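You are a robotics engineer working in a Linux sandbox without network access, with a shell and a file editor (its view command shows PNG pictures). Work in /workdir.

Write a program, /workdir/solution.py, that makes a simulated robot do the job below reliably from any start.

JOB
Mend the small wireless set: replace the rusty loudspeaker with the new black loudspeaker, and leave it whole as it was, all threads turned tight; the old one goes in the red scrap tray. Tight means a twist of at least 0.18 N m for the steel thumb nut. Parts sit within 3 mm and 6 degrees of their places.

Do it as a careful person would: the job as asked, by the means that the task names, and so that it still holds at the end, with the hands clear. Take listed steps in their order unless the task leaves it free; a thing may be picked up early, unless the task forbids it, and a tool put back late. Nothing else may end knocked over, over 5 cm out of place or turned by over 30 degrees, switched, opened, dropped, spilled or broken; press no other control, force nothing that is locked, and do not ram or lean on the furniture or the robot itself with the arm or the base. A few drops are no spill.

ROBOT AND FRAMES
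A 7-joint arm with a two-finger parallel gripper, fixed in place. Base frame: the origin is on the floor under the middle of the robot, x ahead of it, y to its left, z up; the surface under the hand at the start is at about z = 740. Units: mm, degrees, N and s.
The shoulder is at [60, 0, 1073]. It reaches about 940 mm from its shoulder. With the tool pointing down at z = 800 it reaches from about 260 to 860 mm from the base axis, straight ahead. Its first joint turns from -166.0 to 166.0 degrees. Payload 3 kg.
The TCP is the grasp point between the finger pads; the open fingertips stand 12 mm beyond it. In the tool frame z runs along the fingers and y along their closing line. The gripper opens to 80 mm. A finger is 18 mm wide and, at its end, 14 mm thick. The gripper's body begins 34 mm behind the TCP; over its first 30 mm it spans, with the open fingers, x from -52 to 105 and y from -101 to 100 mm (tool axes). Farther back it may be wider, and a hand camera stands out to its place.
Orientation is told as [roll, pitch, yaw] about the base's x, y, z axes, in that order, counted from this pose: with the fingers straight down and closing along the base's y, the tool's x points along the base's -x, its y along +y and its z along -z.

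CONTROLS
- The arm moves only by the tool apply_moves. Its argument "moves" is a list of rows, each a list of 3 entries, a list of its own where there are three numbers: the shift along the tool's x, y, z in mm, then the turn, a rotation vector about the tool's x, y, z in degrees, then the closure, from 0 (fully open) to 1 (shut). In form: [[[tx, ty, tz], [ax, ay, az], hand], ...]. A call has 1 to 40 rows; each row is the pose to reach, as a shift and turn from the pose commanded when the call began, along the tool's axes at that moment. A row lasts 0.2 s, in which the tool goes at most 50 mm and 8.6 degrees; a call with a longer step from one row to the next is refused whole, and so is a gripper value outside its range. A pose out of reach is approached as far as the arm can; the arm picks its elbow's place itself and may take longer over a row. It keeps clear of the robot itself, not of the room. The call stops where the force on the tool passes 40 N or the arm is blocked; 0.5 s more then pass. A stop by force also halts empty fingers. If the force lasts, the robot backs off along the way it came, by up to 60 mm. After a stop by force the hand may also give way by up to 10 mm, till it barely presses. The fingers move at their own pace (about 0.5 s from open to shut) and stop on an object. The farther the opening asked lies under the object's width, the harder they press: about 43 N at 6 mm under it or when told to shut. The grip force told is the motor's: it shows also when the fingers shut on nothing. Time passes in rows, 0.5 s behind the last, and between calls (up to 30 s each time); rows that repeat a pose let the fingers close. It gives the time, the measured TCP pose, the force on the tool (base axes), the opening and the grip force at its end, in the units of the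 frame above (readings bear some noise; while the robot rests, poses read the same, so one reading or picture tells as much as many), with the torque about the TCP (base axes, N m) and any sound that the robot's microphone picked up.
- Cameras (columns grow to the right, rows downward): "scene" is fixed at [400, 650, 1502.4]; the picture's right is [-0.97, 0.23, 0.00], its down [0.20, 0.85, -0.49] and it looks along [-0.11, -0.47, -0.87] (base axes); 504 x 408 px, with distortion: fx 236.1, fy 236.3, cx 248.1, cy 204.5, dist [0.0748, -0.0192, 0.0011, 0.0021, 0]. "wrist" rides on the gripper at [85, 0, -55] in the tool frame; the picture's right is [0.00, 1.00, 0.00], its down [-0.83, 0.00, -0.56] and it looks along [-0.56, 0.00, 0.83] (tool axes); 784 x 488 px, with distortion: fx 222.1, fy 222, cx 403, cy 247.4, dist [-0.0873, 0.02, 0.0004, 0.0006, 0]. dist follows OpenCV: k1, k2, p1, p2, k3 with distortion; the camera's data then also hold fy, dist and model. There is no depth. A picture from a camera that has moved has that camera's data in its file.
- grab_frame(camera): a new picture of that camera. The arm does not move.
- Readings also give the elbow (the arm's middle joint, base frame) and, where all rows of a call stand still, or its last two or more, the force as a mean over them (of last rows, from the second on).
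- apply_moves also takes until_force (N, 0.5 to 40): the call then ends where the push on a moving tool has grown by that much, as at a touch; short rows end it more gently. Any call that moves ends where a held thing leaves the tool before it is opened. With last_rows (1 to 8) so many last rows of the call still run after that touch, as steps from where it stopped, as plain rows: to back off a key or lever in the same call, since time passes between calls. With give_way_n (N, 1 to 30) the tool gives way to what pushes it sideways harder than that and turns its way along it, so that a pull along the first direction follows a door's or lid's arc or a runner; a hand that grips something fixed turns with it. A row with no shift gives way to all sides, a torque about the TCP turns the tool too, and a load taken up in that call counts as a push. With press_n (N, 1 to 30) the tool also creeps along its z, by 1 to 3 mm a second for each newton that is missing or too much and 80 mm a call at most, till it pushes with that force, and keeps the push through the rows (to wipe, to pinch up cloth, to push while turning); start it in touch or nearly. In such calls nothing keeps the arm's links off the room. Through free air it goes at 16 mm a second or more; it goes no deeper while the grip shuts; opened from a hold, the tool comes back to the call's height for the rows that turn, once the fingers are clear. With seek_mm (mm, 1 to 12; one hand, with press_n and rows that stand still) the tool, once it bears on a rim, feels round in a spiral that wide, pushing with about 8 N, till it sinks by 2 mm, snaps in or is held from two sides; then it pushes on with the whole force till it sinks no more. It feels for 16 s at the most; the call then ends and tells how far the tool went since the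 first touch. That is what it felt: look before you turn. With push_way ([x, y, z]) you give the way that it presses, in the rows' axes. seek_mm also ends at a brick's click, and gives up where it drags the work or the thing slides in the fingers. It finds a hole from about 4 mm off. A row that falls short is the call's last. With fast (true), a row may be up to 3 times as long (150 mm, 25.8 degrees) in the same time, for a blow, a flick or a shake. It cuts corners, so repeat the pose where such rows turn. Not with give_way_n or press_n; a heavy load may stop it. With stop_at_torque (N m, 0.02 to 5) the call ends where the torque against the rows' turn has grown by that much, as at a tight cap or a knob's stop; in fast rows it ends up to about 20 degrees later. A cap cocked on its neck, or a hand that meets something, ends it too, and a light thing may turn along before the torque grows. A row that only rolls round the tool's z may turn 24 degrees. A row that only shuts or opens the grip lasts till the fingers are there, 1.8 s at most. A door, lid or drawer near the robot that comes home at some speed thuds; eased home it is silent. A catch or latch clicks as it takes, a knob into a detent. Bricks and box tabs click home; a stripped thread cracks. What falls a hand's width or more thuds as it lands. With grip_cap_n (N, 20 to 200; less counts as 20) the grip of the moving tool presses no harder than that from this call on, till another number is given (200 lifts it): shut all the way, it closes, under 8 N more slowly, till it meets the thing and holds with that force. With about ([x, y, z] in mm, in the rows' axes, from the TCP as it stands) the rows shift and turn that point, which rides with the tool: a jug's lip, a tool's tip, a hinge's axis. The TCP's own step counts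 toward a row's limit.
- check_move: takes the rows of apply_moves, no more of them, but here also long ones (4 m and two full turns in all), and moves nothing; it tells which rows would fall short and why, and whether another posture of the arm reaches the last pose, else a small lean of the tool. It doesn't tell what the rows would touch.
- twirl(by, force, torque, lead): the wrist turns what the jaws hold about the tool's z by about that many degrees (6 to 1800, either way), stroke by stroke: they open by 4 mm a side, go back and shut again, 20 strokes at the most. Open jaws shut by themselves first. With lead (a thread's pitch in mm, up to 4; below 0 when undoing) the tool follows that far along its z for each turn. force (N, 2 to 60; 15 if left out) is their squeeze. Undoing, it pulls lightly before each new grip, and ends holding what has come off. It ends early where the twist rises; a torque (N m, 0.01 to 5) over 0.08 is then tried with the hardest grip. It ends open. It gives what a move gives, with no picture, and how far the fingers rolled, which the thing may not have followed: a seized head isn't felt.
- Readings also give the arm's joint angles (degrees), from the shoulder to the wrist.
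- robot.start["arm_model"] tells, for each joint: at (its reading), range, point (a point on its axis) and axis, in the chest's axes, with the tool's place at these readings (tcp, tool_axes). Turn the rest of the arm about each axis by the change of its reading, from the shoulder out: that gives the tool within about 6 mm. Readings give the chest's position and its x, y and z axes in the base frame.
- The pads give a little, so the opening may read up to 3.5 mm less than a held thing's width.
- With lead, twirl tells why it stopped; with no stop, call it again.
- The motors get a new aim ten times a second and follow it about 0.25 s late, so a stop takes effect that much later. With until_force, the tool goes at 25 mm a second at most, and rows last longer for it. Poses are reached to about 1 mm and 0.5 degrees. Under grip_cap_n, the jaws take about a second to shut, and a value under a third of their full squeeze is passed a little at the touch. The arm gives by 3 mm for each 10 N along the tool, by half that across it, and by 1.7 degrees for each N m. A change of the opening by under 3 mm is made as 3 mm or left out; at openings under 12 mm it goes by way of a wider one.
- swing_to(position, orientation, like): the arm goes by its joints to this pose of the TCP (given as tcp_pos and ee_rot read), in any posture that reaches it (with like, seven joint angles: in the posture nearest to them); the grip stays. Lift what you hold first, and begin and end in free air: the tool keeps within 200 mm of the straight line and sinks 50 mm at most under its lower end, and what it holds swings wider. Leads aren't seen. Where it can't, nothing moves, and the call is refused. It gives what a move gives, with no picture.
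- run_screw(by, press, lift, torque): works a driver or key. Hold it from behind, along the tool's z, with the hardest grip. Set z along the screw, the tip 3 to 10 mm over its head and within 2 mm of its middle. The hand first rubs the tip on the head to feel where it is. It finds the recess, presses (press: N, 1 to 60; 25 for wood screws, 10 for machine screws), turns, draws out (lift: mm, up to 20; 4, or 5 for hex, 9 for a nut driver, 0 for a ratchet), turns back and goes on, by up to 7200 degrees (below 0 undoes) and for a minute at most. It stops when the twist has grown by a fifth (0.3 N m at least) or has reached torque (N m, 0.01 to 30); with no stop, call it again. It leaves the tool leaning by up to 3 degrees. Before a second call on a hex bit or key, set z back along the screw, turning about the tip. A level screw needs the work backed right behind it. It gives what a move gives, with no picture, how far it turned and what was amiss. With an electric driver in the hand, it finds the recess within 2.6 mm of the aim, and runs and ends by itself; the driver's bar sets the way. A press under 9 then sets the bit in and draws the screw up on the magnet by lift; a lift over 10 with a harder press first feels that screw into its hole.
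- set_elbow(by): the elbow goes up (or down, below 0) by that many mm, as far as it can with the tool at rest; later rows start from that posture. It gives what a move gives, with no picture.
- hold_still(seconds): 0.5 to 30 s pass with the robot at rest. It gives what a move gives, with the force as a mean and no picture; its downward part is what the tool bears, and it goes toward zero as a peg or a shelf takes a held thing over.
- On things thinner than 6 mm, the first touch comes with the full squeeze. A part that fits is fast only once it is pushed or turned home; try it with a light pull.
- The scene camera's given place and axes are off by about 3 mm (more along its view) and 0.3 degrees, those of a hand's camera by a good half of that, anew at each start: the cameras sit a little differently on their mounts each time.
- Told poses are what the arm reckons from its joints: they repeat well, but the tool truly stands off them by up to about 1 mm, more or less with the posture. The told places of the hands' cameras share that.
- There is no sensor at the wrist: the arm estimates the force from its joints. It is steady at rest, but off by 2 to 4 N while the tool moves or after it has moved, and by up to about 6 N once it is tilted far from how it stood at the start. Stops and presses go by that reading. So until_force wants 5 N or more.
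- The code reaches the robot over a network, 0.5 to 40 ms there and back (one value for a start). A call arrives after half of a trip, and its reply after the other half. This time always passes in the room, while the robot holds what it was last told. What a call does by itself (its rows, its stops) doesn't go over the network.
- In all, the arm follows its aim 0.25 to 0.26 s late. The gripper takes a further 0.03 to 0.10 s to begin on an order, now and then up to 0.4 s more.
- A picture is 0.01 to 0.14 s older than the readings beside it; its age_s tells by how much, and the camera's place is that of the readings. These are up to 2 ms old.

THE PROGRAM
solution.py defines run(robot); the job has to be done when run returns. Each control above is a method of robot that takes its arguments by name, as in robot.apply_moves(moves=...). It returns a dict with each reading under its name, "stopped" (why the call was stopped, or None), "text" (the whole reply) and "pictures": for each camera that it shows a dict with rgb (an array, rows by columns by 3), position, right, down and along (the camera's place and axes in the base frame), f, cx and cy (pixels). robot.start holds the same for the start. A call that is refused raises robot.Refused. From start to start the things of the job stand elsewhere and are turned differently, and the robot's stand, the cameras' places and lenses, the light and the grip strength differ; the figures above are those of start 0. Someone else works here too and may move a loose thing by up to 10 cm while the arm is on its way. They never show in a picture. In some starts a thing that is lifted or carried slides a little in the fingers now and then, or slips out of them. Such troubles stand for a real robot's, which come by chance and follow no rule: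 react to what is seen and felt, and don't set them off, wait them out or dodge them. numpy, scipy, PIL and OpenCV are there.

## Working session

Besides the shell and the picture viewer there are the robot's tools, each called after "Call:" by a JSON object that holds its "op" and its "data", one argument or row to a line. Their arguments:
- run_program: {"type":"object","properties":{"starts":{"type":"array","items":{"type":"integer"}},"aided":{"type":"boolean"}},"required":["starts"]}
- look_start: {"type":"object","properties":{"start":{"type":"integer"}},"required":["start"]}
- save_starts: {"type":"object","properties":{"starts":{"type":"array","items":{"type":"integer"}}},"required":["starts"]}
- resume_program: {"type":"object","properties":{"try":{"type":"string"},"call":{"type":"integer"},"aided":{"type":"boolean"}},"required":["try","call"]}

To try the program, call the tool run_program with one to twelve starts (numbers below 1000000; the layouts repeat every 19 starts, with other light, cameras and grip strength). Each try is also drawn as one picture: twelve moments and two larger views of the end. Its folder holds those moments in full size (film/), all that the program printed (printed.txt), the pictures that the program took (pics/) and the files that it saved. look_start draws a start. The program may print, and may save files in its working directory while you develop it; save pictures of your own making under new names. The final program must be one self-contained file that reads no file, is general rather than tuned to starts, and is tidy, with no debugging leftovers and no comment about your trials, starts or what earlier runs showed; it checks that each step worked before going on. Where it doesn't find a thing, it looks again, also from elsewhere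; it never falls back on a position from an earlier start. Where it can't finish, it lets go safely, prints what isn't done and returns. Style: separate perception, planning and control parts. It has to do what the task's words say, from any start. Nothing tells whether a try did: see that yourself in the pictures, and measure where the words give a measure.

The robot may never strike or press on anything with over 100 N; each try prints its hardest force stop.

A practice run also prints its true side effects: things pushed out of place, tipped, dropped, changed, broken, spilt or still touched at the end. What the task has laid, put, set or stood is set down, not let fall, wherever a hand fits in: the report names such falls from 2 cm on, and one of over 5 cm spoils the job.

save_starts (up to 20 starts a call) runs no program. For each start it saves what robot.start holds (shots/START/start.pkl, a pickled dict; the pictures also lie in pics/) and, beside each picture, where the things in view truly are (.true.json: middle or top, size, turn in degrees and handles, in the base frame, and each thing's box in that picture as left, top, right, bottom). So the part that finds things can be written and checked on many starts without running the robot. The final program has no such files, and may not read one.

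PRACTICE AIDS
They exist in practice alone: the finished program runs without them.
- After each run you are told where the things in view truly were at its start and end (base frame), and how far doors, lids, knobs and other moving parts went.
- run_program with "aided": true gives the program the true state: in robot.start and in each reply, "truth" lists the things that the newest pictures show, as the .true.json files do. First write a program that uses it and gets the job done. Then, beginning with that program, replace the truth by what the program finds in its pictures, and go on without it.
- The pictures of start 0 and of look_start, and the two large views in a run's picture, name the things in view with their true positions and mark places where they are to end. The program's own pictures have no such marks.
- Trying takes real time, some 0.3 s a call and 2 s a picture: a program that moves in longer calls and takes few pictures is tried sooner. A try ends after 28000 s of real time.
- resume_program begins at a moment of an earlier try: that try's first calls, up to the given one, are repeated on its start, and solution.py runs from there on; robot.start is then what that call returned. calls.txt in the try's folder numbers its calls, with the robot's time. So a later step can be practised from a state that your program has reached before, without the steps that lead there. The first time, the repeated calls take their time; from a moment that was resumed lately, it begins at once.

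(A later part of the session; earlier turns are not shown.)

```bash
cd /workdir; cat src/c_vision.py
```

```text
# =============================================================================
# Perception
# =============================================================================

class Lens:
    """A pinhole camera with OpenCV's distortion."""

    def __init__(self, picture):
        self.focus = np.array([picture["f"], picture.get("fy", picture["f"])], float)
        self.centre = np.array([picture["cx"], picture["cy"]], float)
        self.distortion = np.array(picture.get("dist", np.zeros(5)), float)
        self.size = np.array(picture["rgb"].shape[1::-1])

    def project(self, points):
        """Pixels of points in the camera's frame; those behind it land far outside."""
        flat = points[..., :2] / np.maximum(points[..., 2:], 1e-3)
        x, y = np.moveaxis(np.clip(flat, -4, 4), -1, 0)
        k1, k2, p1, p2, k3 = self.distortion
        square = x * x + y * y
        scale = 1 + square * (k1 + square * (k2 + square * k3))
        bent = np.stack([x * scale + 2 * p1 * x * y + p2 * (square + 2 * x * x),
                         y * scale + 2 * p2 * x * y + p1 * (square + 2 * y * y)], axis=-1)
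        return np.where(points[..., 2:] > 1, bent * self.focus + self.centre, -1e4)

    def rays(self, pixels):
        flat = cv2.undistortPoints(((pixels - self.centre) / self.focus).reshape(-1, 1, 2), np.eye(3), self.distortion)
        return np.concatenate([flat, np.ones_like(flat[..., :1])], axis=-1).reshape(*pixels.shape[:-1], 3)

    def shows(self, pixels, border=4):
        return np.all((pixels > border) & (pixels < self.size - 1 - border), axis=-1)


def camera_pose(picture):
    pose = np.eye(4)
    axes = np.array([picture["right"], picture["down"], picture["along"]], float).T
    pose[:3, :3] = Rotation.from_matrix(axes).as_matrix()
    pose[:3, 3] = picture["position"]
    return pose


class View:
    """One picture, the camera's pose and the things known to stand in its way."""

    def __init__(self, picture, camera, tool=None, blockers=()):
        self.image = np.asarray(picture["rgb"], np.float32)
        self.lens = Lens(picture)
        self.camera = camera
        self.tool = tool
        self.blockers = list(blockers)      # (shape, pose) pairs

    @property
    def eye(self):
        return self.camera[:3, 3]

    def project(self, points):
        return self.lens.project(carry(inverse(self.camera), points))

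    def sample(self, pixels):
        pixels = pixels.astype(np.float32)
        return cv2.remap(self.image, pixels[..., 0], pixels[..., 1], cv2.INTER_LINEAR,
                         borderMode=cv2.BORDER_REPLICATE)

    def shows(self, points):
        """Whether each point lies in the picture and beside the hand's outline."""
        pixels = self.project(points)
        column, row = np.moveaxis(np.clip(pixels, 0, self.lens.size - 1).astype(int) // 4, -1, 0)
        return self.lens.shows(pixels) & self._clear[row, column]

    @cached_property
    def _clear(self):
        pixels = np.stack(np.meshgrid(*(np.arange(2, size + 4, 4.0) for size in self.lens.size)), axis=-1)
        far = carry(self.camera, self.lens.rays(pixels).reshape(-1, 3) * 300)
        hidden = self._hidden(far, self.blockers, 2.0).reshape(pixels.shape[:2])
        return cv2.dilate(hidden.astype(np.uint8), np.ones((3, 3))) == 0

    def _hidden(self, points, things, grow):
        hidden = np.zeros(len(points), bool)
        for shape, pose in things:
            local = inverse(pose)
            hidden |= shape.hides(carry(local, self.eye), carry(local, points), grow)
        return hidden

    def sees(self, points, others=(), grow=1.2):
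        """Whether each point lies in the picture with nothing in front of it."""
        seen = self.lens.shows(self.project(points))
        seen[seen] = ~self._hidden(points[seen], (*self.blockers, *others), grow)
        return seen


class Trace:
    """A shape's edge points in one view, paired with the picture's nearest edges."""

    def __init__(self, view, shape, pose, reach, others):
        rows = shape.outline(carry(inverse(pose), view.eye))
        seen = view.sees(carry(pose, rows[:, :3]), others)
        self.shown = rows[seen, 9].sum() / max(rows[:, 9].sum(), 1.0)
        rows = rows[seen]
        self.points = rows[:, :3]
        pixels = view.project(carry(pose, self.points))
        ahead = view.project(carry(pose, self.points + rows[:, 3:6] * 0.2)) - pixels
        brighter = view.project(carry(pose, self.points + rows[:, 6:9] * 0.2)) - pixels
        self.weight = np.minimum(np.linalg.norm(ahead, axis=1) / 0.2 * rows[:, 9], 6.0)
        along = unit(ahead)
        self.normals = along[:, ::-1] * (1, -1)
        self.found = pixels
        self.contrast = np.zeros(len(rows))
        if len(rows):
            self._match(view, pixels, along, np.sign((brighter * self.normals).sum(axis=1)), reach)

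    def _match(self, view, pixels, along, polarity, reach):
        steps = np.arange(-reach - 1.5, reach + 1.6, 0.5)
        across = pixels[:, None] + self.normals[:, None] * steps[:, None]
        profile = np.mean([view.sample(across + along[:, None] * k) for k in (-2, -1, 0, 1, 2)], axis=0)
        slope = (profile[:, 3:] + profile[:, 2:-1] - profile[:, 1:-2] - profile[:, :-3]) / 2
        steps = steps[:-3] + 0.75
        steep = np.linalg.norm(slope, axis=2) * (slope.sum(axis=2) * polarity[:, None] >= 0)
        before, middle, after = steep[:, :-2], steep[:, 1:-1], steep[:, 2:]
        level = np.linalg.norm(profile[:, 2:-3], axis=2) + 30
        contrast = middle / level * ((middle >= before) & (middle > after))
        best = np.argmax(np.sqrt(contrast) * np.exp(-0.5 * (steps[1:-1] / reach) ** 2), axis=1)
        pick = np.arange(len(pixels)), best
        bend = np.minimum(before[pick] - 2 * middle[pick] + after[pick], -1e-6)
        offset = steps[1:-1][best] + np.clip(0.25 * (before[pick] - after[pick]) / bend, -0.25, 0.25)
        self.found = pixels + self.normals * offset[:, None]
        self.contrast = contrast[pick]

    @property
    def trust(self):
        return ramp(self.contrast, 0.012, 0.052)

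    def misses(self, lens, to_camera):
        """Pixels by which each edge point misses its edge in the picture."""
        return ((lens.project(carry(to_camera, self.points)) - self.found) * self.normals).sum(axis=1)


def align(views, shape, place, spread, others=(), reaches=(6, 4, 2.5, 1.5, 1.5), start=None):
    """Fit parameters so that the shape's edges meet those in the pictures.

    `place(parameters, view)` gives the shape's pose.  `spread` is how far each
    parameter may be from zero (0 fixes it).  Returns the parameters, the share of
    the visible outline that was found, and the share of the outline that is visible.
    """
    spread = np.asarray(spread, float)
    free = np.flatnonzero(spread)
    values = np.zeros(len(spread)) if start is None else np.array(start, float)
    for reach in reaches:
        traces = [Trace(view, shape, place(values, view), reach, others) for view in views]
        weight = np.concatenate([trace.weight for trace in traces])
        trust = np.concatenate([trace.trust for trace in traces])

        def misses(parameters):
            return np.concatenate([trace.misses(view.lens, inverse(view.camera) @ place(parameters, view))
                                   for trace, view in zip(traces, views)])

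        if weight.sum() < 10:
            return values, 0.0, 0.0
        miss = misses(values)
        slopes = np.array([(misses(values + 0.01 * np.eye(len(values))[k]) - miss) / 0.01 for k in free]).T
        step = np.zeros(len(free))
        for _ in range(4):
            rest = miss + slopes @ step
            pull = 0.4 * weight * trust / (1 + (rest / (0.3 * reach)) ** 2)
            step = -np.linalg.solve(slopes.T * pull @ slopes + np.diag(spread[free] ** -2),
                                    slopes.T @ (pull * miss) + values[free] / spread[free] ** 2)
        values[free] += step
    support = weight * trust * np.exp(-0.5 * ((miss + slopes @ step) / 0.7) ** 2)
    return values, float(support.sum() / weight.sum()), max(trace.shown for trace in traces)


class Palette:
    """Colour classes, judged against the colour of the bench."""

    def __init__(self, bench_colours):
        self.bench = np.median(self.chroma(bench_colours), axis=0)

    @staticmethod
    def chroma(colours):
        logs = np.log(colours + 8.0)
        return logs[..., ::2] - logs[..., 1:2]

    def likeness(self, name, colours):
        red, blue = np.moveaxis(self.chroma(colours) - self.bench, -1, 0)
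        return {"grey": lambda: ramp(blue, 0.10, 0.19) * ramp(blue, 0.7, 0.55) * ramp(red, -0.4, -0.32) * ramp(red, 0.15, 0.05),
                "red": lambda: ramp(red, 0.4, 0.65) * ramp(blue, -0.15, 0.0),
                "rust": lambda: ramp(red, 0.1, 0.3),
                "blue": lambda: ramp(blue, 0.5, 0.7),
                "green": lambda: ramp(red, -0.2, -0.3) * ramp(blue, 0.36, 0.28),
                "bench": lambda: ramp(blue, 0.21, 0.16) * ramp(red, -0.2, -0.14) * ramp(red, 0.28, 0.2)}[name]()

    def agreement(self, views, shape, pose, others):
        """How well the shape's coloured spots are met, from 0 to 1."""
        marks = []
        points = np.array([point for _, point in shape.spots])
        for view in views:
            seen = view.sees(carry(pose, points), others) & ~shape.hides(carry(inverse(pose), view.eye), points, -0.5)
            pixels = view.project(carry(pose, points))[:, None] + np.array(grid((-1, 0, 1), (-1, 0, 1), 0))[:, :2]
            colours = view.sample(pixels).mean(axis=1)
            marks += [self.likeness(name, colours[k]) for k, (name, _) in enumerate(shape.spots) if seen[k]]
        return float(np.mean(marks)) if marks else 0.5


class Sighting:
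    """A pose found for a thing, and a rating from 0 to 1 of how well the pictures bear it out."""

    def __init__(self, pose, rating):
        self.pose, self.rating = pose, rating


class Finder:
    """Looks for one shape in some views."""

    LEVEL_STEP = 8.0

    def __init__(self, views, shape, palette=None, others=()):
        self.views, self.shape, self.palette, self.others = views, shape, palette, others

    def refine(self, pose, spread=None, pivot=None, reaches=(6, 4, 2.5, 1.5, 1.5)):
        """Fit the pose; unless told otherwise the thing may slide and turn on its level."""
        if spread is None:
            spread = (10, 10, 0, 0, 0, 10 if self.shape.symmetry or tilt_of(pose) % 179 > 5 else 0)
        pivot = frame(pose[:3, 3]) if pivot is None else pivot
        twist, support, shown = align(self.views, self.shape, lambda values, _: moved(pose, values, pivot),
                                      spread, self.others, reaches)
        pose = moved(pose, twist, pivot)
        rating = support * ramp(shown, 0.0, 0.3)
        if self.shape.spots and self.palette:
            rating *= 0.3 + 0.7 * ramp(self.palette.agreement(self.views, self.shape, pose, self.others), 0.1, 0.7)
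        return Sighting(pose, float(rating))

    def search(self, pose, radius, turn=0.0):
        """The best sightings, first the best, within `radius` and `turn` of the pose."""
        cell = float(np.clip(self.shape.extent / 55, 1.0, 2.5))
        step = min(np.degrees(2.5 * cell / self.shape.extent) * (3 if self.shape.extent < 60 else 1), 15)
        count = int(np.ceil(turn / step))
        poses = [turned(pose, angle) for angle in np.linspace(-turn, turn, 2 * count + 1)]
        guesses = [pose] + [guess for view in self.views for guess in self._sweep(view, poses, radius, cell)]
        return sorted((self.refine(guess) for guess in guesses), key=lambda sighting: -sighting.rating)

    def _sweep(self, view, poses, radius, cell, count=4):
        """Slide each pose over its level and return the places where edges and colours agree best."""
        centre = poses[0][:3, 3] * (1, 1, 0)
        reach, size = int(radius / cell), int(self.shape.extent / cell) + 12
        axis = np.arange(-reach - size, reach + size + 1) * cell
        ground = np.stack([*np.meshgrid(axis, axis), np.zeros((len(axis), len(axis)))], axis=-1) + centre
        layer = lru_cache(maxsize=None)(lambda level, kind: self._layer(view, ground + UP * level, kind))
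        scores = np.zeros((len(poses), 2 * reach + 1, 2 * reach + 1), np.float32)
        for score, pose in zip(scores, poses):
            for kind, points, values in self._features(view, pose):
                levels = np.round(points[:, 2] / self.LEVEL_STEP) * self.LEVEL_STEP
                rays = points - view.eye
                flat = points + rays * ((levels - points[:, 2]) / rays[:, 2])[:, None]
                cells = np.clip(np.round((flat - centre)[:, :2] / cell).astype(int) + size, 0, 2 * size)
                for level in np.unique(levels):
                    mine = levels == level
                    template = np.zeros((2 * size + 1, 2 * size + 1, values.shape[1]), np.float32)
                    np.add.at(template, (cells[mine, 1], cells[mine, 0]), values[mine])
                    score += cv2.matchTemplate(layer(level, kind), template, cv2.TM_CCORR)
        best, which = scores.max(axis=0), scores.argmax(axis=0)
        guesses = []
        for _ in range(count):
            row, column = np.unravel_index(best.argmax(), best.shape)
            guesses.append(shifted(poses[which[row, column]], ((column - reach) * cell, (row - reach) * cell, 0)))
            cv2.circle(best, (int(column), int(row)), 4, -9.0, -1)
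        return guesses

    def _features(self, view, pose):
        """What a sweep compares: edge directions, edge signs and colours, each with its weight."""
        eye = carry(inverse(pose), view.eye)
        rows = self.shape.outline(eye)
        points = carry(pose, rows[:, :3])
        rays = points - view.eye
        tangent, brighter = (rows[:, k:k + 3] @ pose[:3, :3].T for k in (3, 6))
        tangent, brighter = ((way - rays * way[:, 2:] / rays[:, 2:])[:, :2] for way in (tangent, brighter))
        weight = np.minimum(np.linalg.norm(tangent, axis=1), 1) * rows[:, 9]
        x, y = unit(tangent).T
        sign = np.sign(y * brighter[:, 0] - x * brighter[:, 1])
        values = np.c_[(y * y - x * x) * (sign == 0), -2 * x * y * (sign == 0), y * sign, -x * sign]
        yield "edges", points, values * (weight / weight.sum())[:, None]
        if self.shape.spots and self.palette:
            spots = [(name, point) for name, point in self.shape.spots]
            points = np.array([point for _, point in spots])
            seen = ~self.shape.hides(eye, points, -0.5)
            for colour in {name for name, _ in spots}:
                mine = seen & [name == colour for name, _ in spots]
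                yield colour, carry(pose, points[mine]), np.full((mine.sum(), 1), 0.5 / max(seen.sum(), 1))

    def _layer(self, view, points, kind):
        """The picture laid out on a level plane, as edge directions or as likeness to a colour."""
        colours = cv2.GaussianBlur(view.sample(view.project(points)), (0, 0), 0.8)
        shown = view.shows(points).astype(np.float32)
        if kind != "edges":
            return (self.palette.likeness(kind, colours) * shown).astype(np.float32)
        logs = np.log(colours + 15)
        x, y = (cv2.Sobel(logs, cv2.CV_32F, k, 1 - k) / 8 for k in (1, 0))
        parts = [(x * x - y * y).mean(axis=2), (2 * x * y).mean(axis=2), x.mean(axis=2), y.mean(axis=2),
                 (x * x + y * y).mean(axis=2)]
        first, second, along_x, along_y, energy = (cv2.GaussianBlur(part, (0, 0), 0.8) for part in parts)
        energy = energy + 0.035 ** 2
        return np.dstack([first / energy, second / energy, along_x / np.sqrt(energy),
                          along_y / np.sqrt(energy)]) * shown[..., None]


class WristCamera:
    """Turns the robot's replies into views and knows where the camera really sits on the hand."""

    def __init__(self, start):
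        told = camera_pose(start["pictures"]["wrist"])
        self.told_mount = inverse(tool_frame(start["tcp_pos"], *start["ee_rot"][::-1])) @ told
        self.mount = self.told_mount

    def view(self, reply):
        picture = reply["pictures"]["wrist"]
        tool = camera_pose(picture) @ inverse(self.told_mount)
        tool[:3, 3] = reply["tcp_pos"]
        return View(picture, tool @ self.mount, tool, [(hand_shape(round(reply["grip_width"])), tool)])

    def calibrate(self, views, shape, pose, others):
        """Correct the mount from views of one thing at rest; returns the thing's sighting."""
        pivot = frame(pose[:3, 3])

        def place(values, view):
            return moved(moved(pose, values[:6], pivot), values[6:], view.camera)

        spread = (10, 10, 0.3, 0.02, 0.02, 5, 3, 3, 4, 0.3, 0.3, 0.3)
        values, support, _ = align(views, shape, place, spread, others, reaches=(8, 6, 4, 2.5, 1.5, 1.5))
        self.mount = self.mount @ inverse(motion(values[6:]))
        for view in views:
            view.camera = view.tool @ self.mount
        return Sighting(moved(pose, values[:6], pivot), support)


def label_yaw(view, pose):
    """The direction of the writing on a loudspeaker's label, whose longer line is the upper one."""
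    axis = np.arange(-16, 16.01, 0.25)
    x, y = np.meshgrid(axis, axis)
    points = np.stack([x, y, np.zeros_like(x)], axis=-1) + carry(pose, (0, 0, 48))
    grey = view.sample(view.project(points)).mean(axis=2)
    inside = np.hypot(x, y) < 16
    ink = np.maximum(0.88 - grey / np.percentile(grey[inside], 75), 0)[inside]
    x, y = x[inside], y[inside]

    def sharpness(angle):
        across = y * np.cos(np.radians(angle)) - x * np.sin(np.radians(angle))
        rows = np.histogram(across, bins=128, range=(-16, 16), weights=ink)[0]
        return (cv2.GaussianBlur(rows, (0, 0), 3) ** 2).sum()

    angle = max(np.arange(0.25, 180, 0.5), key=sharpness)
    along, across = carry(frame(yaw=-angle), np.c_[x, y, 0 * x])[:, :2].T
    return angle if (ink * along ** 2 * np.sign(across)).sum() > 0 else angle - 180


class BenchMap:
    """Where the bench is bare, and where unknown things stand on it."""

    CELL = 5.0
    AXIS = np.arange(-1000, 1000, CELL)

    def __init__(self, views, palette, known):
        self.points = np.stack(np.broadcast_arrays(*np.meshgrid(self.AXIS, self.AXIS), TABLE), axis=-1)
        seen, plain, tan = (np.zeros(self.points.shape[:2]) for _ in range(3))
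        for view in views:
            near = view.shows(self.points) & (np.linalg.norm(self.points - view.eye, axis=-1) < 800)
            near[near] = view.sees(self.points[near], known, grow=10)
            colours = cv2.GaussianBlur(view.sample(view.project(self.points)), (0, 0), 0.7)
            bench = palette.likeness("bench", colours)
            seen += near
            tan += near * (bench > 0.5)
            plain += near * (bench + palette.likeness("green", colours) > 0.5)
        footprints = np.zeros(seen.shape, bool)
        for shape, pose in known:
            footprints |= self.footprint(shape, pose, 14)
        on_top = self._behind_front_edge(np.where(seen > 0, 2 * plain / np.maximum(seen, 1) - 1, 0))
        kernel = np.ones((2, 2), np.uint8)
        taken = cv2.morphologyEx(((seen > 0) & (plain <= 0.5 * seen)).astype(np.uint8), cv2.MORPH_OPEN, kernel) > 0
        self.bare = on_top & ~taken & (footprints | (seen > 0))
        self.mat = self.bare & (tan <= 0.5 * seen) & ~footprints
        self.cluttered = taken & (cv2.erode(on_top.astype(np.uint8), np.ones((7, 7))) > 0)

    def _behind_front_edge(self, plainness):
        """The side of the straight line, next to the robot, where floor gives way to bench."""
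        near = (plainness != 0) & (np.linalg.norm(self.points[..., :2], axis=-1) < 800)
        points, marks = self.points[near], plainness[near]
        edges = np.arange(100, 700, self.CELL)
        best = (-np.inf, 0, 0)
        for angle in np.arange(-90, 90, 0.5):
            sums = np.histogram(points @ direction(angle), bins=edges, weights=marks)[0]
            steps = np.convolve(sums, [1] * 6 + [-1] * 6, "same")
            best = max(best, (steps.max(), angle, edges[steps.argmax()]))
        _, self.facing, self.front = best
        return self.points @ direction(self.facing) > self.front + self.CELL

    def holds(self, pose):
        """Whether the pose is over the bench."""
        return pose[:3, 3] @ direction(self.facing) > self.front - 10

    def footprint(self, shape, pose, margin=0.0):
        mask = np.zeros(self.points.shape[:2], np.uint8)
        corners = (carry(pose, shape.corners)[:, :2] - self.AXIS[0]) / self.CELL
        hull = cv2.convexHull(np.round(corners).astype(np.int32))
        cv2.fillConvexPoly(mask, hull, 1)
        cv2.polylines(mask, [hull], True, 1, max(1, round(2 * margin / self.CELL)))
        return mask > 0
```

```bash
cd /workdir; cat src/d_planning.py src/e_control.py
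```

```text
# =============================================================================
# Planning
# =============================================================================

class Trouble(Exception):
    """A step could not be done."""


class Dropped(Trouble):
    """The held part has left the fingers."""


class Kinematics:
    """Joint angles for tool poses, with the elbow straight up."""

    STRETCH = 703.0              # longest distance from shoulder to wrist
    FREE = [0, 1, 3, 4, 5, 6]

    def __init__(self, start):
        model = start["arm_model"]
        self.points = np.array(model["point"]) + start["chest position"]
        self.axes = unit(np.array(model["axis"]))
        self.at, self.limits = np.array(model["at"]), np.array(model["range"])
        self.tool = tool_frame(start["tcp_pos"], *start["ee_rot"][::-1])
        self.foot = self.points[0] * (1, 1, 0)

    def polar(self, position):
        """Distance and bearing from the first joint's axis."""
        offset = (position - self.foot)[:2]
        return float(np.linalg.norm(offset)), heading(offset)

    def place(self, radius, bearing, height):
        return self.foot + radius * direction(bearing) + UP * height

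    def twist(self, tool):
        """Roughly the last joint's angle at this pose."""
        middle = self.limits[6].mean()
        return middle + wrap(self.polar(tool[:3, 3])[1] - tool_angles(tool)[0] - middle)

    def _chain(self, joints):
        turn, shift, points, axes = np.eye(3), np.zeros(3), [], []
        for point, axis, angle in zip(self.points, self.axes, np.radians(joints - self.at)):
            points.append(turn @ point + shift)
            axes.append(turn @ axis)
            turn = turn @ cv2.Rodrigues(axis * angle)[0]
            shift = points[-1] - turn @ point
        return turn @ self.tool[:3, :3], turn @ self.tool[:3, 3] + shift, np.array(points), np.array(axes)

    def posture(self, tool):
        """The joint angles that reach the pose with some room to spare, or None."""
        joints = np.array([self.polar(tool[:3, 3])[1], 25, 0, 90, 0, 65, self.twist(tool)], float)
        for _ in range(25):
            turn, position, points, axes = self._chain(joints)
            error = np.r_[tool[:3, 3] - position, 300 * cv2.Rodrigues(tool[:3, :3] @ turn.T)[0].ravel()]
            if np.linalg.norm(error) < 0.3:
                spare = np.minimum(joints - self.limits[:, 0], self.limits[:, 1] - joints).min()
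                return joints if spare > 8 and np.linalg.norm(points[4] - points[0]) < self.STRETCH else None
            slopes = np.c_[np.cross(axes, position - points), 300 * axes][self.FREE]
            step = np.degrees(np.linalg.solve(slopes @ slopes.T + 20 * np.eye(6), slopes @ error))
            joints[self.FREE] += step * min(1, 25 / np.abs(step).max())
        return None

    def drawn_in(self, tool):
        """The pose, brought toward the robot as far as needed to be in reach."""
        inward = -direction(self.polar(tool[:3, 3])[1])
        for distance in range(0, 400, 10):
            if self.posture(shifted(tool, inward * distance)) is not None:
                return shifted(tool, inward * distance)
        raise Trouble("a viewpoint is out of reach")


class Grip:
    """How a kind of part is held: TCP height over its foot, finger opening, width when shut."""

    def __init__(self, height, opening, width):
        self.height, self.opening, self.width = height, opening, width


GRIPS = {"nut": Grip(16.0, 44, 25.0), "cover": Grip(19.0, 44, 21.0), "shelf": Grip(25.0, 20, 9.5),
         "clamp": Grip(45.0, 28, 14.5), "speaker": Grip(49.0, 72, 51.0)}
CLAMP_PITCH, CLAMP_ROLL, CLAMP_BITE = 24.0, 13.5, 10.5
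SPEAKER_YAWS = (60, 120, 240, 300)    # tool yaws at which the hand fits into the cabinet


class Part:
    """A loose thing.  `seat` is its pose in the cabinet, where `seated` says it is now."""

    def __init__(self, name, shape, pose, seat=None, seated=False):
        self.name, self.shape, self.pose, self.seat, self.seated = name, shape, pose, seat, seated
        self.kind = shape.name
        self.grip = GRIPS.get(self.kind)
        self.in_hand = None       # its pose in the tool frame while it is held


def clamp_grip(pose, yaw, roll=0.0):
    """The tool pose that holds the top of a clamp's tube and leans away from the stud above it.

    Returns the pose and the middle of the gripped length.
    """
    pivot = carry(pose, (0, 0, 48 - CLAMP_BITE / 2))
    in_tool = np.array([2.5, 0, 12]) + tool_frame((0, 0, 0), 0, CLAMP_PITCH)[2, :3] * CLAMP_BITE / 2
    tool = tool_frame((0, 0, 0), yaw, CLAMP_PITCH, roll)
    return shifted(tool, pivot - carry(tool, in_tool)), pivot


class Scene:
    """What is where, and the choices that follow from it."""

    def __init__(self, kinematics):
        self.kinematics = kinematics
        self.parts = []
        self.cabinet = self.bench = None
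        self.clutter = np.empty((0, 3))

    def add(self, name, shape, pose):
        self.parts.append(Part(name, shape, pose))
        return self.parts[-1]

    def add_seated(self, name, shape, along=0.0):
        seat = frame((along, 0, SEATS[shape.name]))
        self.parts.append(Part(name, shape, self.cabinet.pose @ seat, seat, seated=True))
        return self.parts[-1]

    def place_cabinet(self, pose):
        self.cabinet.pose = pose
        for part in self.parts:
            if part.seated:
                part.pose = pose @ part.seat

    def set_bench(self, bench):
        self.bench = bench
        cells = bench.points[bench.cluttered][::2]
        self.clutter = np.vstack([cells + UP * height for height in (15, 45, 75, 105)])

    def things(self, *skipped):
        """(shape, pose) of all that lies about."""
        return [(part.shape, part.pose) for part in self.parts if part not in skipped and part.in_hand is None]

    def clearance(self, tool, width, *skipped):
        """The room between the hand and everything else but the table."""
        clouds = [carry(pose, shape.cloud) for shape, pose in self.things(*skipped)
                  if gap(pose, tool) < shape.extent + 150]
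        points = carry(inverse(tool), np.vstack(clouds + [self.clutter]))
        points = points[(np.abs(points[:, :2]).max(axis=1) < 140) & (points[:, 2] < 45)]
        if not len(points):
            return 30.0
        return min(30.0, hand_shape(width).distance(points).min(), CAMERA.distance(points).min())

    def choose(self, options, width, skipped=(), now=None, least=1.0):
        """The best of the (penalty, tool poses) options; all its poses are in reach and clear."""
        ranked = []
        for penalty, tools in options:
            room = min(self.clearance(tool, width, *skipped) for tool in tools)
            twists = np.array([self.kinematics.twist(tool) for tool in tools])
            cost = penalty - min(room, 20) + 0.1 * np.maximum(np.abs(twists + 45) - 110, 0).sum()
            cost += 0.02 * np.abs(np.diff(np.r_[twists[0] if now is None else self.kinematics.twist(now), twists])).sum()
            if room >= least:
                ranked.append((cost, len(ranked), tools))
        for _, _, tools in sorted(ranked):
            if all(self.kinematics.posture(raised(tool, lift)) is not None for tool in tools for lift in (0, 90)):
                return tools
        return None

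    def upright_grips(self, part, pose):
        """(penalty, tool pose) for the ways to hold a part that stands at `pose`."""
        position = carry(pose, UP * part.grip.height)
        if part.kind == "clamp":
            return [(0, clamp_grip(pose, yaw)[0]) for yaw in range(0, 360, 15)]
        if part.kind == "shelf":
            turns = [(0, 0), (0, 180)]
        elif part.kind == "cover":
            turns = [(0.5 * abs(off), side + off) for side in (90, 270) for off in (0, -20, 20, -45, 45)]
        else:
            turns = [(0, turn) for turn in range(0, 360, 15)]
        return [(penalty, tool_frame(position, yaw_of(pose) + turn)) for penalty, turn in turns]

    def speaker_grips(self):
        position = carry(self.cabinet.pose, UP * (SEATS["speaker"] + GRIPS["speaker"].height))
        return [tool_frame(position, yaw_of(self.cabinet.pose) + turn, 2.0) for turn in SPEAKER_YAWS]

    def grip_for_removal(self, part, now):
        if part.kind == "nut":
            position = carry(part.pose, UP * part.grip.height)
            options = [(0, [tool_frame(position, self.kinematics.polar(position)[1] - 95)])]
        elif part.kind == "clamp":
            outward = yaw_of(self.cabinet.pose) + (0 if part.seat[0, 3] > 0 else 180)
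            options = [(abs(swing - 125), [clamp_grip(part.pose, outward - side * swing, side * CLAMP_ROLL)[0]])
                       for side in (-1, 1) for swing in (125, 121, 129)]
        elif part.kind == "speaker":
            options = [(0, [tool]) for tool in self.speaker_grips()]
        else:
            options = [(penalty, [tool]) for penalty, tool in self.upright_grips(part, part.pose)]
        stack = [other for other in self.parts if other.seated] + [self.cabinet]
        return self._first(self.choose(options, part.grip.opening, stack, now), part)

    def grip_for_fitting(self, part, now):
        """A grip on a parked part that also suits its seat."""
        seat = self.cabinet.pose @ part.seat
        grips = self.upright_grips(part, part.pose)
        if part.kind == "speaker":
            options = [(0, [part.pose @ inverse(seat) @ tool, tool]) for tool in self.speaker_grips()]
        elif part.shape.symmetry:
            options = [(penalty, [tool, seat @ inverse(part.pose) @ tool]) for penalty, tool in grips]
        else:
            options = [(penalty, [tool]) for penalty, tool in grips]
        return self._first(self.choose(options, part.grip.opening, [part], now, least=-2.0), part)

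    def grip_anyhow(self, part, now):
        options = [(penalty, [tool]) for penalty, tool in self.upright_grips(part, part.pose)]
        return self._first(self.choose(options, part.grip.opening, [part], now), part)

    @staticmethod
    def _first(tools, part):
        if tools is None:
            raise Trouble(f"the hand cannot get at the {part.name}")
        return tools[0]

    def fitting_turn(self, part, now):
        """By how much a held round part is best turned on its seat, and how near to it the hand can bring it."""
        seat = self.cabinet.pose @ part.seat
        tools = [turned(seat, turn) @ inverse(part.in_hand) for turn in range(0, 360, 5)]
        for height in range(0, 40, 2):
            if part.kind == "nut":
                options = [(0.1 * abs(self.kinematics.twist(tool) + 60), [raised(tool, 6)]) for tool in tools[::3]]
            else:
                options = [(0, [raised(tool, height)]) for tool in tools]
            chosen = self.choose(options, part.grip.opening, now=now, least=1.0)
            if chosen:
                return wrap(yaw_of(inverse(seat) @ chosen[0] @ part.in_hand)), height
        raise Trouble(f"the hand cannot bring the {part.name} to its seat")

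    def tray_spots(self, tray):
        """(penalty, position) of places for a loudspeaker in the tray."""
        inward = -direction(self.kinematics.polar(tray.pose[:3, 3])[1])
        return [(0.3 * shift, tray.pose[:3, 3] + inward * shift + UP * 4) for shift in (0, 7)]

    def parking_poses(self, part, waiting, avoid=()):
        """Poses on bare bench for a part, the best first, leaving room for those still waiting."""
        bench = self.bench
        free = bench.bare.copy()
        for shape, pose in [*self.things(part), *avoid]:
            free &= ~bench.footprint(shape, pose, 15)
        for other in sorted(waiting, key=lambda other: -other.shape.extent):
            if other.shape.extent > part.shape.extent:
                for pose in self._spots(other, free)[:1]:
                    free &= ~bench.footprint(other.shape, pose, 10)
        return self._spots(part, free)

    def _spots(self, part, free):
        bench = self.bench
        radius = np.linalg.norm((bench.points - self.kinematics.foot)[..., :2], axis=-1)
        to_cabinet = cv2.distanceTransform((~bench.footprint(CABINET, self.cabinet.pose)).astype(np.uint8),
                                           cv2.DIST_L2, 5) * bench.CELL
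        small = part.shape.extent < 100
        cost = (0.1 if small else -0.01) * to_cabinet + 0.5 * np.maximum(130 - to_cabinet, 0) + 0.2 * np.maximum(radius - 650, 0)
        cost += 60 * cv2.blur(bench.mat.astype(np.float32), (21, 21))
        room = cv2.distanceTransform(free.astype(np.uint8), cv2.DIST_L2, 5) * bench.CELL
        spots = []
        for yaw in bench.facing + np.arange(0, 180, 15 if part.shape.symmetry else 180):
            middle, size = len(bench.AXIS) // 2, int(part.shape.extent / bench.CELL) + 2
            kernel = bench.footprint(part.shape, frame(yaw=yaw))[middle - size:middle + size + 1, middle - size:middle + size + 1]
            margin = cv2.erode(room, kernel.astype(np.uint8))
            total = np.where((margin > 8) & (radius > 330) & (radius < 740),
                             cost + 1.5 * np.maximum((45 if small else 25) - margin, 0), np.inf)[::2, ::2]
            for index in np.argsort(total, axis=None)[:600:4]:
                if np.isfinite(total.flat[index]):
                    spots.append((total.flat[index], *bench.points[::2, ::2].reshape(-1, 3)[index], yaw))
        return [frame(spot[1:4], spot[4]) for spot in sorted(spots)[:300]]

    def parking_pose(self, part, waiting, now, avoid=()):
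        """Where to set a held part down."""
        turns = range(0, 360, 180 if part.shape.symmetry else 15)
        for least in (12.0, 4.0):
            for pose in self.parking_poses(part, waiting, avoid):
                options = [(0, [turned(pose, turn) @ inverse(part.in_hand)]) for turn in turns]
                chosen = self.choose(options, part.grip.opening, now=now, least=least)
                if chosen:
                    return chosen[0] @ part.in_hand
        raise Trouble(f"there is no room to set the {part.name} down")


# =============================================================================
# Control
# =============================================================================

def fractions(rows):
    """Shares of a move after each row, for a move worth `rows` full rows that starts and ends gently."""
    if rows <= 1:
        return np.ones(1)
    ends = [0.35, 0.7] if rows > 3 else [0.5]
    speeds = np.array(ends + [1.0] * max(0, int(np.ceil(rows - 2 * sum(ends)))) + ends[::-1])
    return np.cumsum(speeds) / speeds.sum()


def straight(start, end, step=40.0, turn=8.0):
    twist = twist_of(inverse(start) @ end)
    rows = max(np.linalg.norm(twist[:3]) / step, np.linalg.norm(twist[3:]) / turn)
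    return [start @ motion(twist * share) for share in fractions(rows)]


class Arm:
    """Moves the tool to poses given in the base frame."""

    FULL_GRIP = 200
    CLEAR = TABLE + STUD_TOP + 30       # things are carried with their foot at this height

    def __init__(self, robot, kinematics):
        self.robot, self.kinematics = robot, kinematics
        self.reading = robot.start
        self.aim = self.pose            # the pose last commanded
        self.closure = 0.0
        self.holding = None             # the finger width that shows the held part is still there

    @property
    def pose(self):
        return tool_frame(self.reading["tcp_pos"], *self.reading["ee_rot"][::-1])

    @property
    def width(self):
        return self.reading["grip_width"]

    def _take_reading(self, reply):
        """Keep the reply; tells whether the call was stopped."""
        self.reading = reply
        if reply["stopped"]:
            self.aim = self.pose
        if self.holding and self.width < self.holding - 5:
            self.holding = None
            raise Dropped("the part has left the fingers")
        return bool(reply["stopped"])

    def follow(self, poses, **options):
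        """Go through the poses, one a row; tells whether the last one was reached without a stop."""
        while poses:
            twists = [twist_of(inverse(self.aim) @ pose) for pose in poses[:40]]
            count = next((k for k, twist in enumerate(twists) if np.linalg.norm(twist[3:]) > 170), len(twists))
            rows = [[twist[:3].tolist(), twist[3:].tolist(), self.closure] for twist in twists[:count]]
            self.aim, poses = poses[count - 1], poses[count:]
            if self._take_reading(self.robot.apply_moves(moves=rows, **options)):
                return False
        return True

    def move(self, target, step=30.0):
        """A move through free air."""
        self._insist(self.follow(straight(self.aim, target, step) + [target]), target)

    def _insist(self, finished, target):
        if not finished or np.linalg.norm(self.pose[:3, 3] - target[:3, 3]) > 8:
            self.aim = self.pose
            raise Trouble("the arm was stopped on its way")

    def feel(self, target, force, step=2.0):
        """A move that ends at a touch; tells whether there was one."""
        return not self.follow(straight(self.aim, target, step, turn=3.0), until_force=force)

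    def settle(self, target, hop=8.0, within=0.3):
        """Come down exactly to the target, making up for the joints' friction by small hops."""
        self.move(raised(target, hop))
        for attempt in range(3):
            if attempt:
                self.aim = self.pose
                self.follow(straight(self.aim, raised(target, hop), 10))
            else:
                self.aim = self.pose
            self.follow(straight(self.aim, target, 10))
            if gap(self.pose, target) < within:
                break
        self.aim = raised(target, self.pose[2, 3] - target[2, 3])

    def travel(self, target, hanging=12.0):
        """Up, across and down to the target, with something `hanging` that far under the TCP."""
        start = self.aim
        if gap(start, target) < 25 and np.linalg.norm(twist_of(inverse(start) @ target)[3:]) < 10:
            return self.move(target, 40)
        height = self.CLEAR + hanging + (0 if self.holding else 45)
        first, last = (raised(pose, max(0, height - pose[2, 3])) for pose in (start, target))
        if self.kinematics.posture(last) is None:
            last = self.kinematics.drawn_in(last)
        poses = straight(start, first) if first[2, 3] > start[2, 3] + 1 else []
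        if self.holding:
            poses += self._arc(first, last)
        else:
            self._insist(self.follow(poses), first)
            self._swing(last)
            poses = []
        if np.linalg.norm(last[:3, 3] - target[:3, 3]) > 1:
            poses += straight(last, target)
        self._insist(self.follow(poses + [target]), target)

    def _swing(self, target):
        reply = self.robot.swing_to(position=target[:3, 3].tolist(), orientation=tool_angles(target)[::-1].tolist(),
                                    like=self.kinematics.posture(target).tolist())
        self.aim = target
        self._insist(not self._take_reading(reply), target)

    def _arc(self, start, end):
        """A path round the robot's base on which the last joint stays within its range."""
        ends = np.array([[*self.kinematics.polar(pose[:3, 3]), pose[2, 3], self.kinematics.twist(pose),
                          *tool_angles(pose)[1:]] for pose in (start, end)])

        def between(share):
            radius, bearing, height, twist, pitch, roll = ends[0] + share * (ends[1] - ends[0])
            return tool_frame(self.kinematics.place(radius, bearing, height), bearing - twist, pitch, roll)

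        samples = [between(share) for share in np.linspace(0, 1, 21)]
        steps = np.array([twist_of(inverse(a) @ b) for a, b in zip(samples, samples[1:])])
        rows = 20 * max(np.linalg.norm(steps[:, :3], axis=1).max() / 44, np.linalg.norm(steps[:, 3:], axis=1).max() / 8.2)
        return [between(share) for share in fractions(rows)]

    def open(self, width):
        self.holding = None
        if abs(self.closure - (1 - width / 80)) > 1e-3:
            self.closure = 1 - width / 80
            self.follow([self.aim])

    def shut(self, expected, force=FULL_GRIP):
        """Shut the fingers; tells whether they hold something of the expected width."""
        self.closure = 1.0
        self.follow([self.aim], grip_cap_n=force)
        if self.width > expected + 2.5:
            self.follow([self.aim] * 3)
        self.holding = expected if abs(self.width - expected) < 2.5 else None
        return self.holding is not None

    def roll(self, angle, advance=0.0, step=24.0, **options):
        """Turn about the tool's z while advancing along it; returns the angle turned and whether it was stopped."""
        count = max(1, int(np.ceil(abs(angle) / step)))
        rows = [[[0, 0, advance * k / count], [0, 0, angle * k / count], self.closure] for k in range(1, count + 1)]
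        before = self.reading["joint angles"][6]
        self.aim = self.aim @ motion((0, 0, advance, 0, 0, angle))
        stopped = self._take_reading(self.robot.apply_moves(moves=rows, **options))
        return (self.reading["joint angles"][6] - before if stopped else angle), stopped

    def roll_room(self):
        """How far the tool may roll backward and forward."""
        return self.kinematics.limits[6] + (16, -16) - self.reading["joint angles"][6]

    def tighten(self, torque):
        """Turn the nut between the fingers up to the torque; tells whether it was reached."""
        self.holding = None
        reply = self.robot.twirl(by=200, force=30, torque=torque, lead=1)
        self.reading, self.closure = reply, 1 - reply["grip_width"] / 80
        self.aim = self.pose
        return "torque asked" in (reply["stopped"] or "")
```

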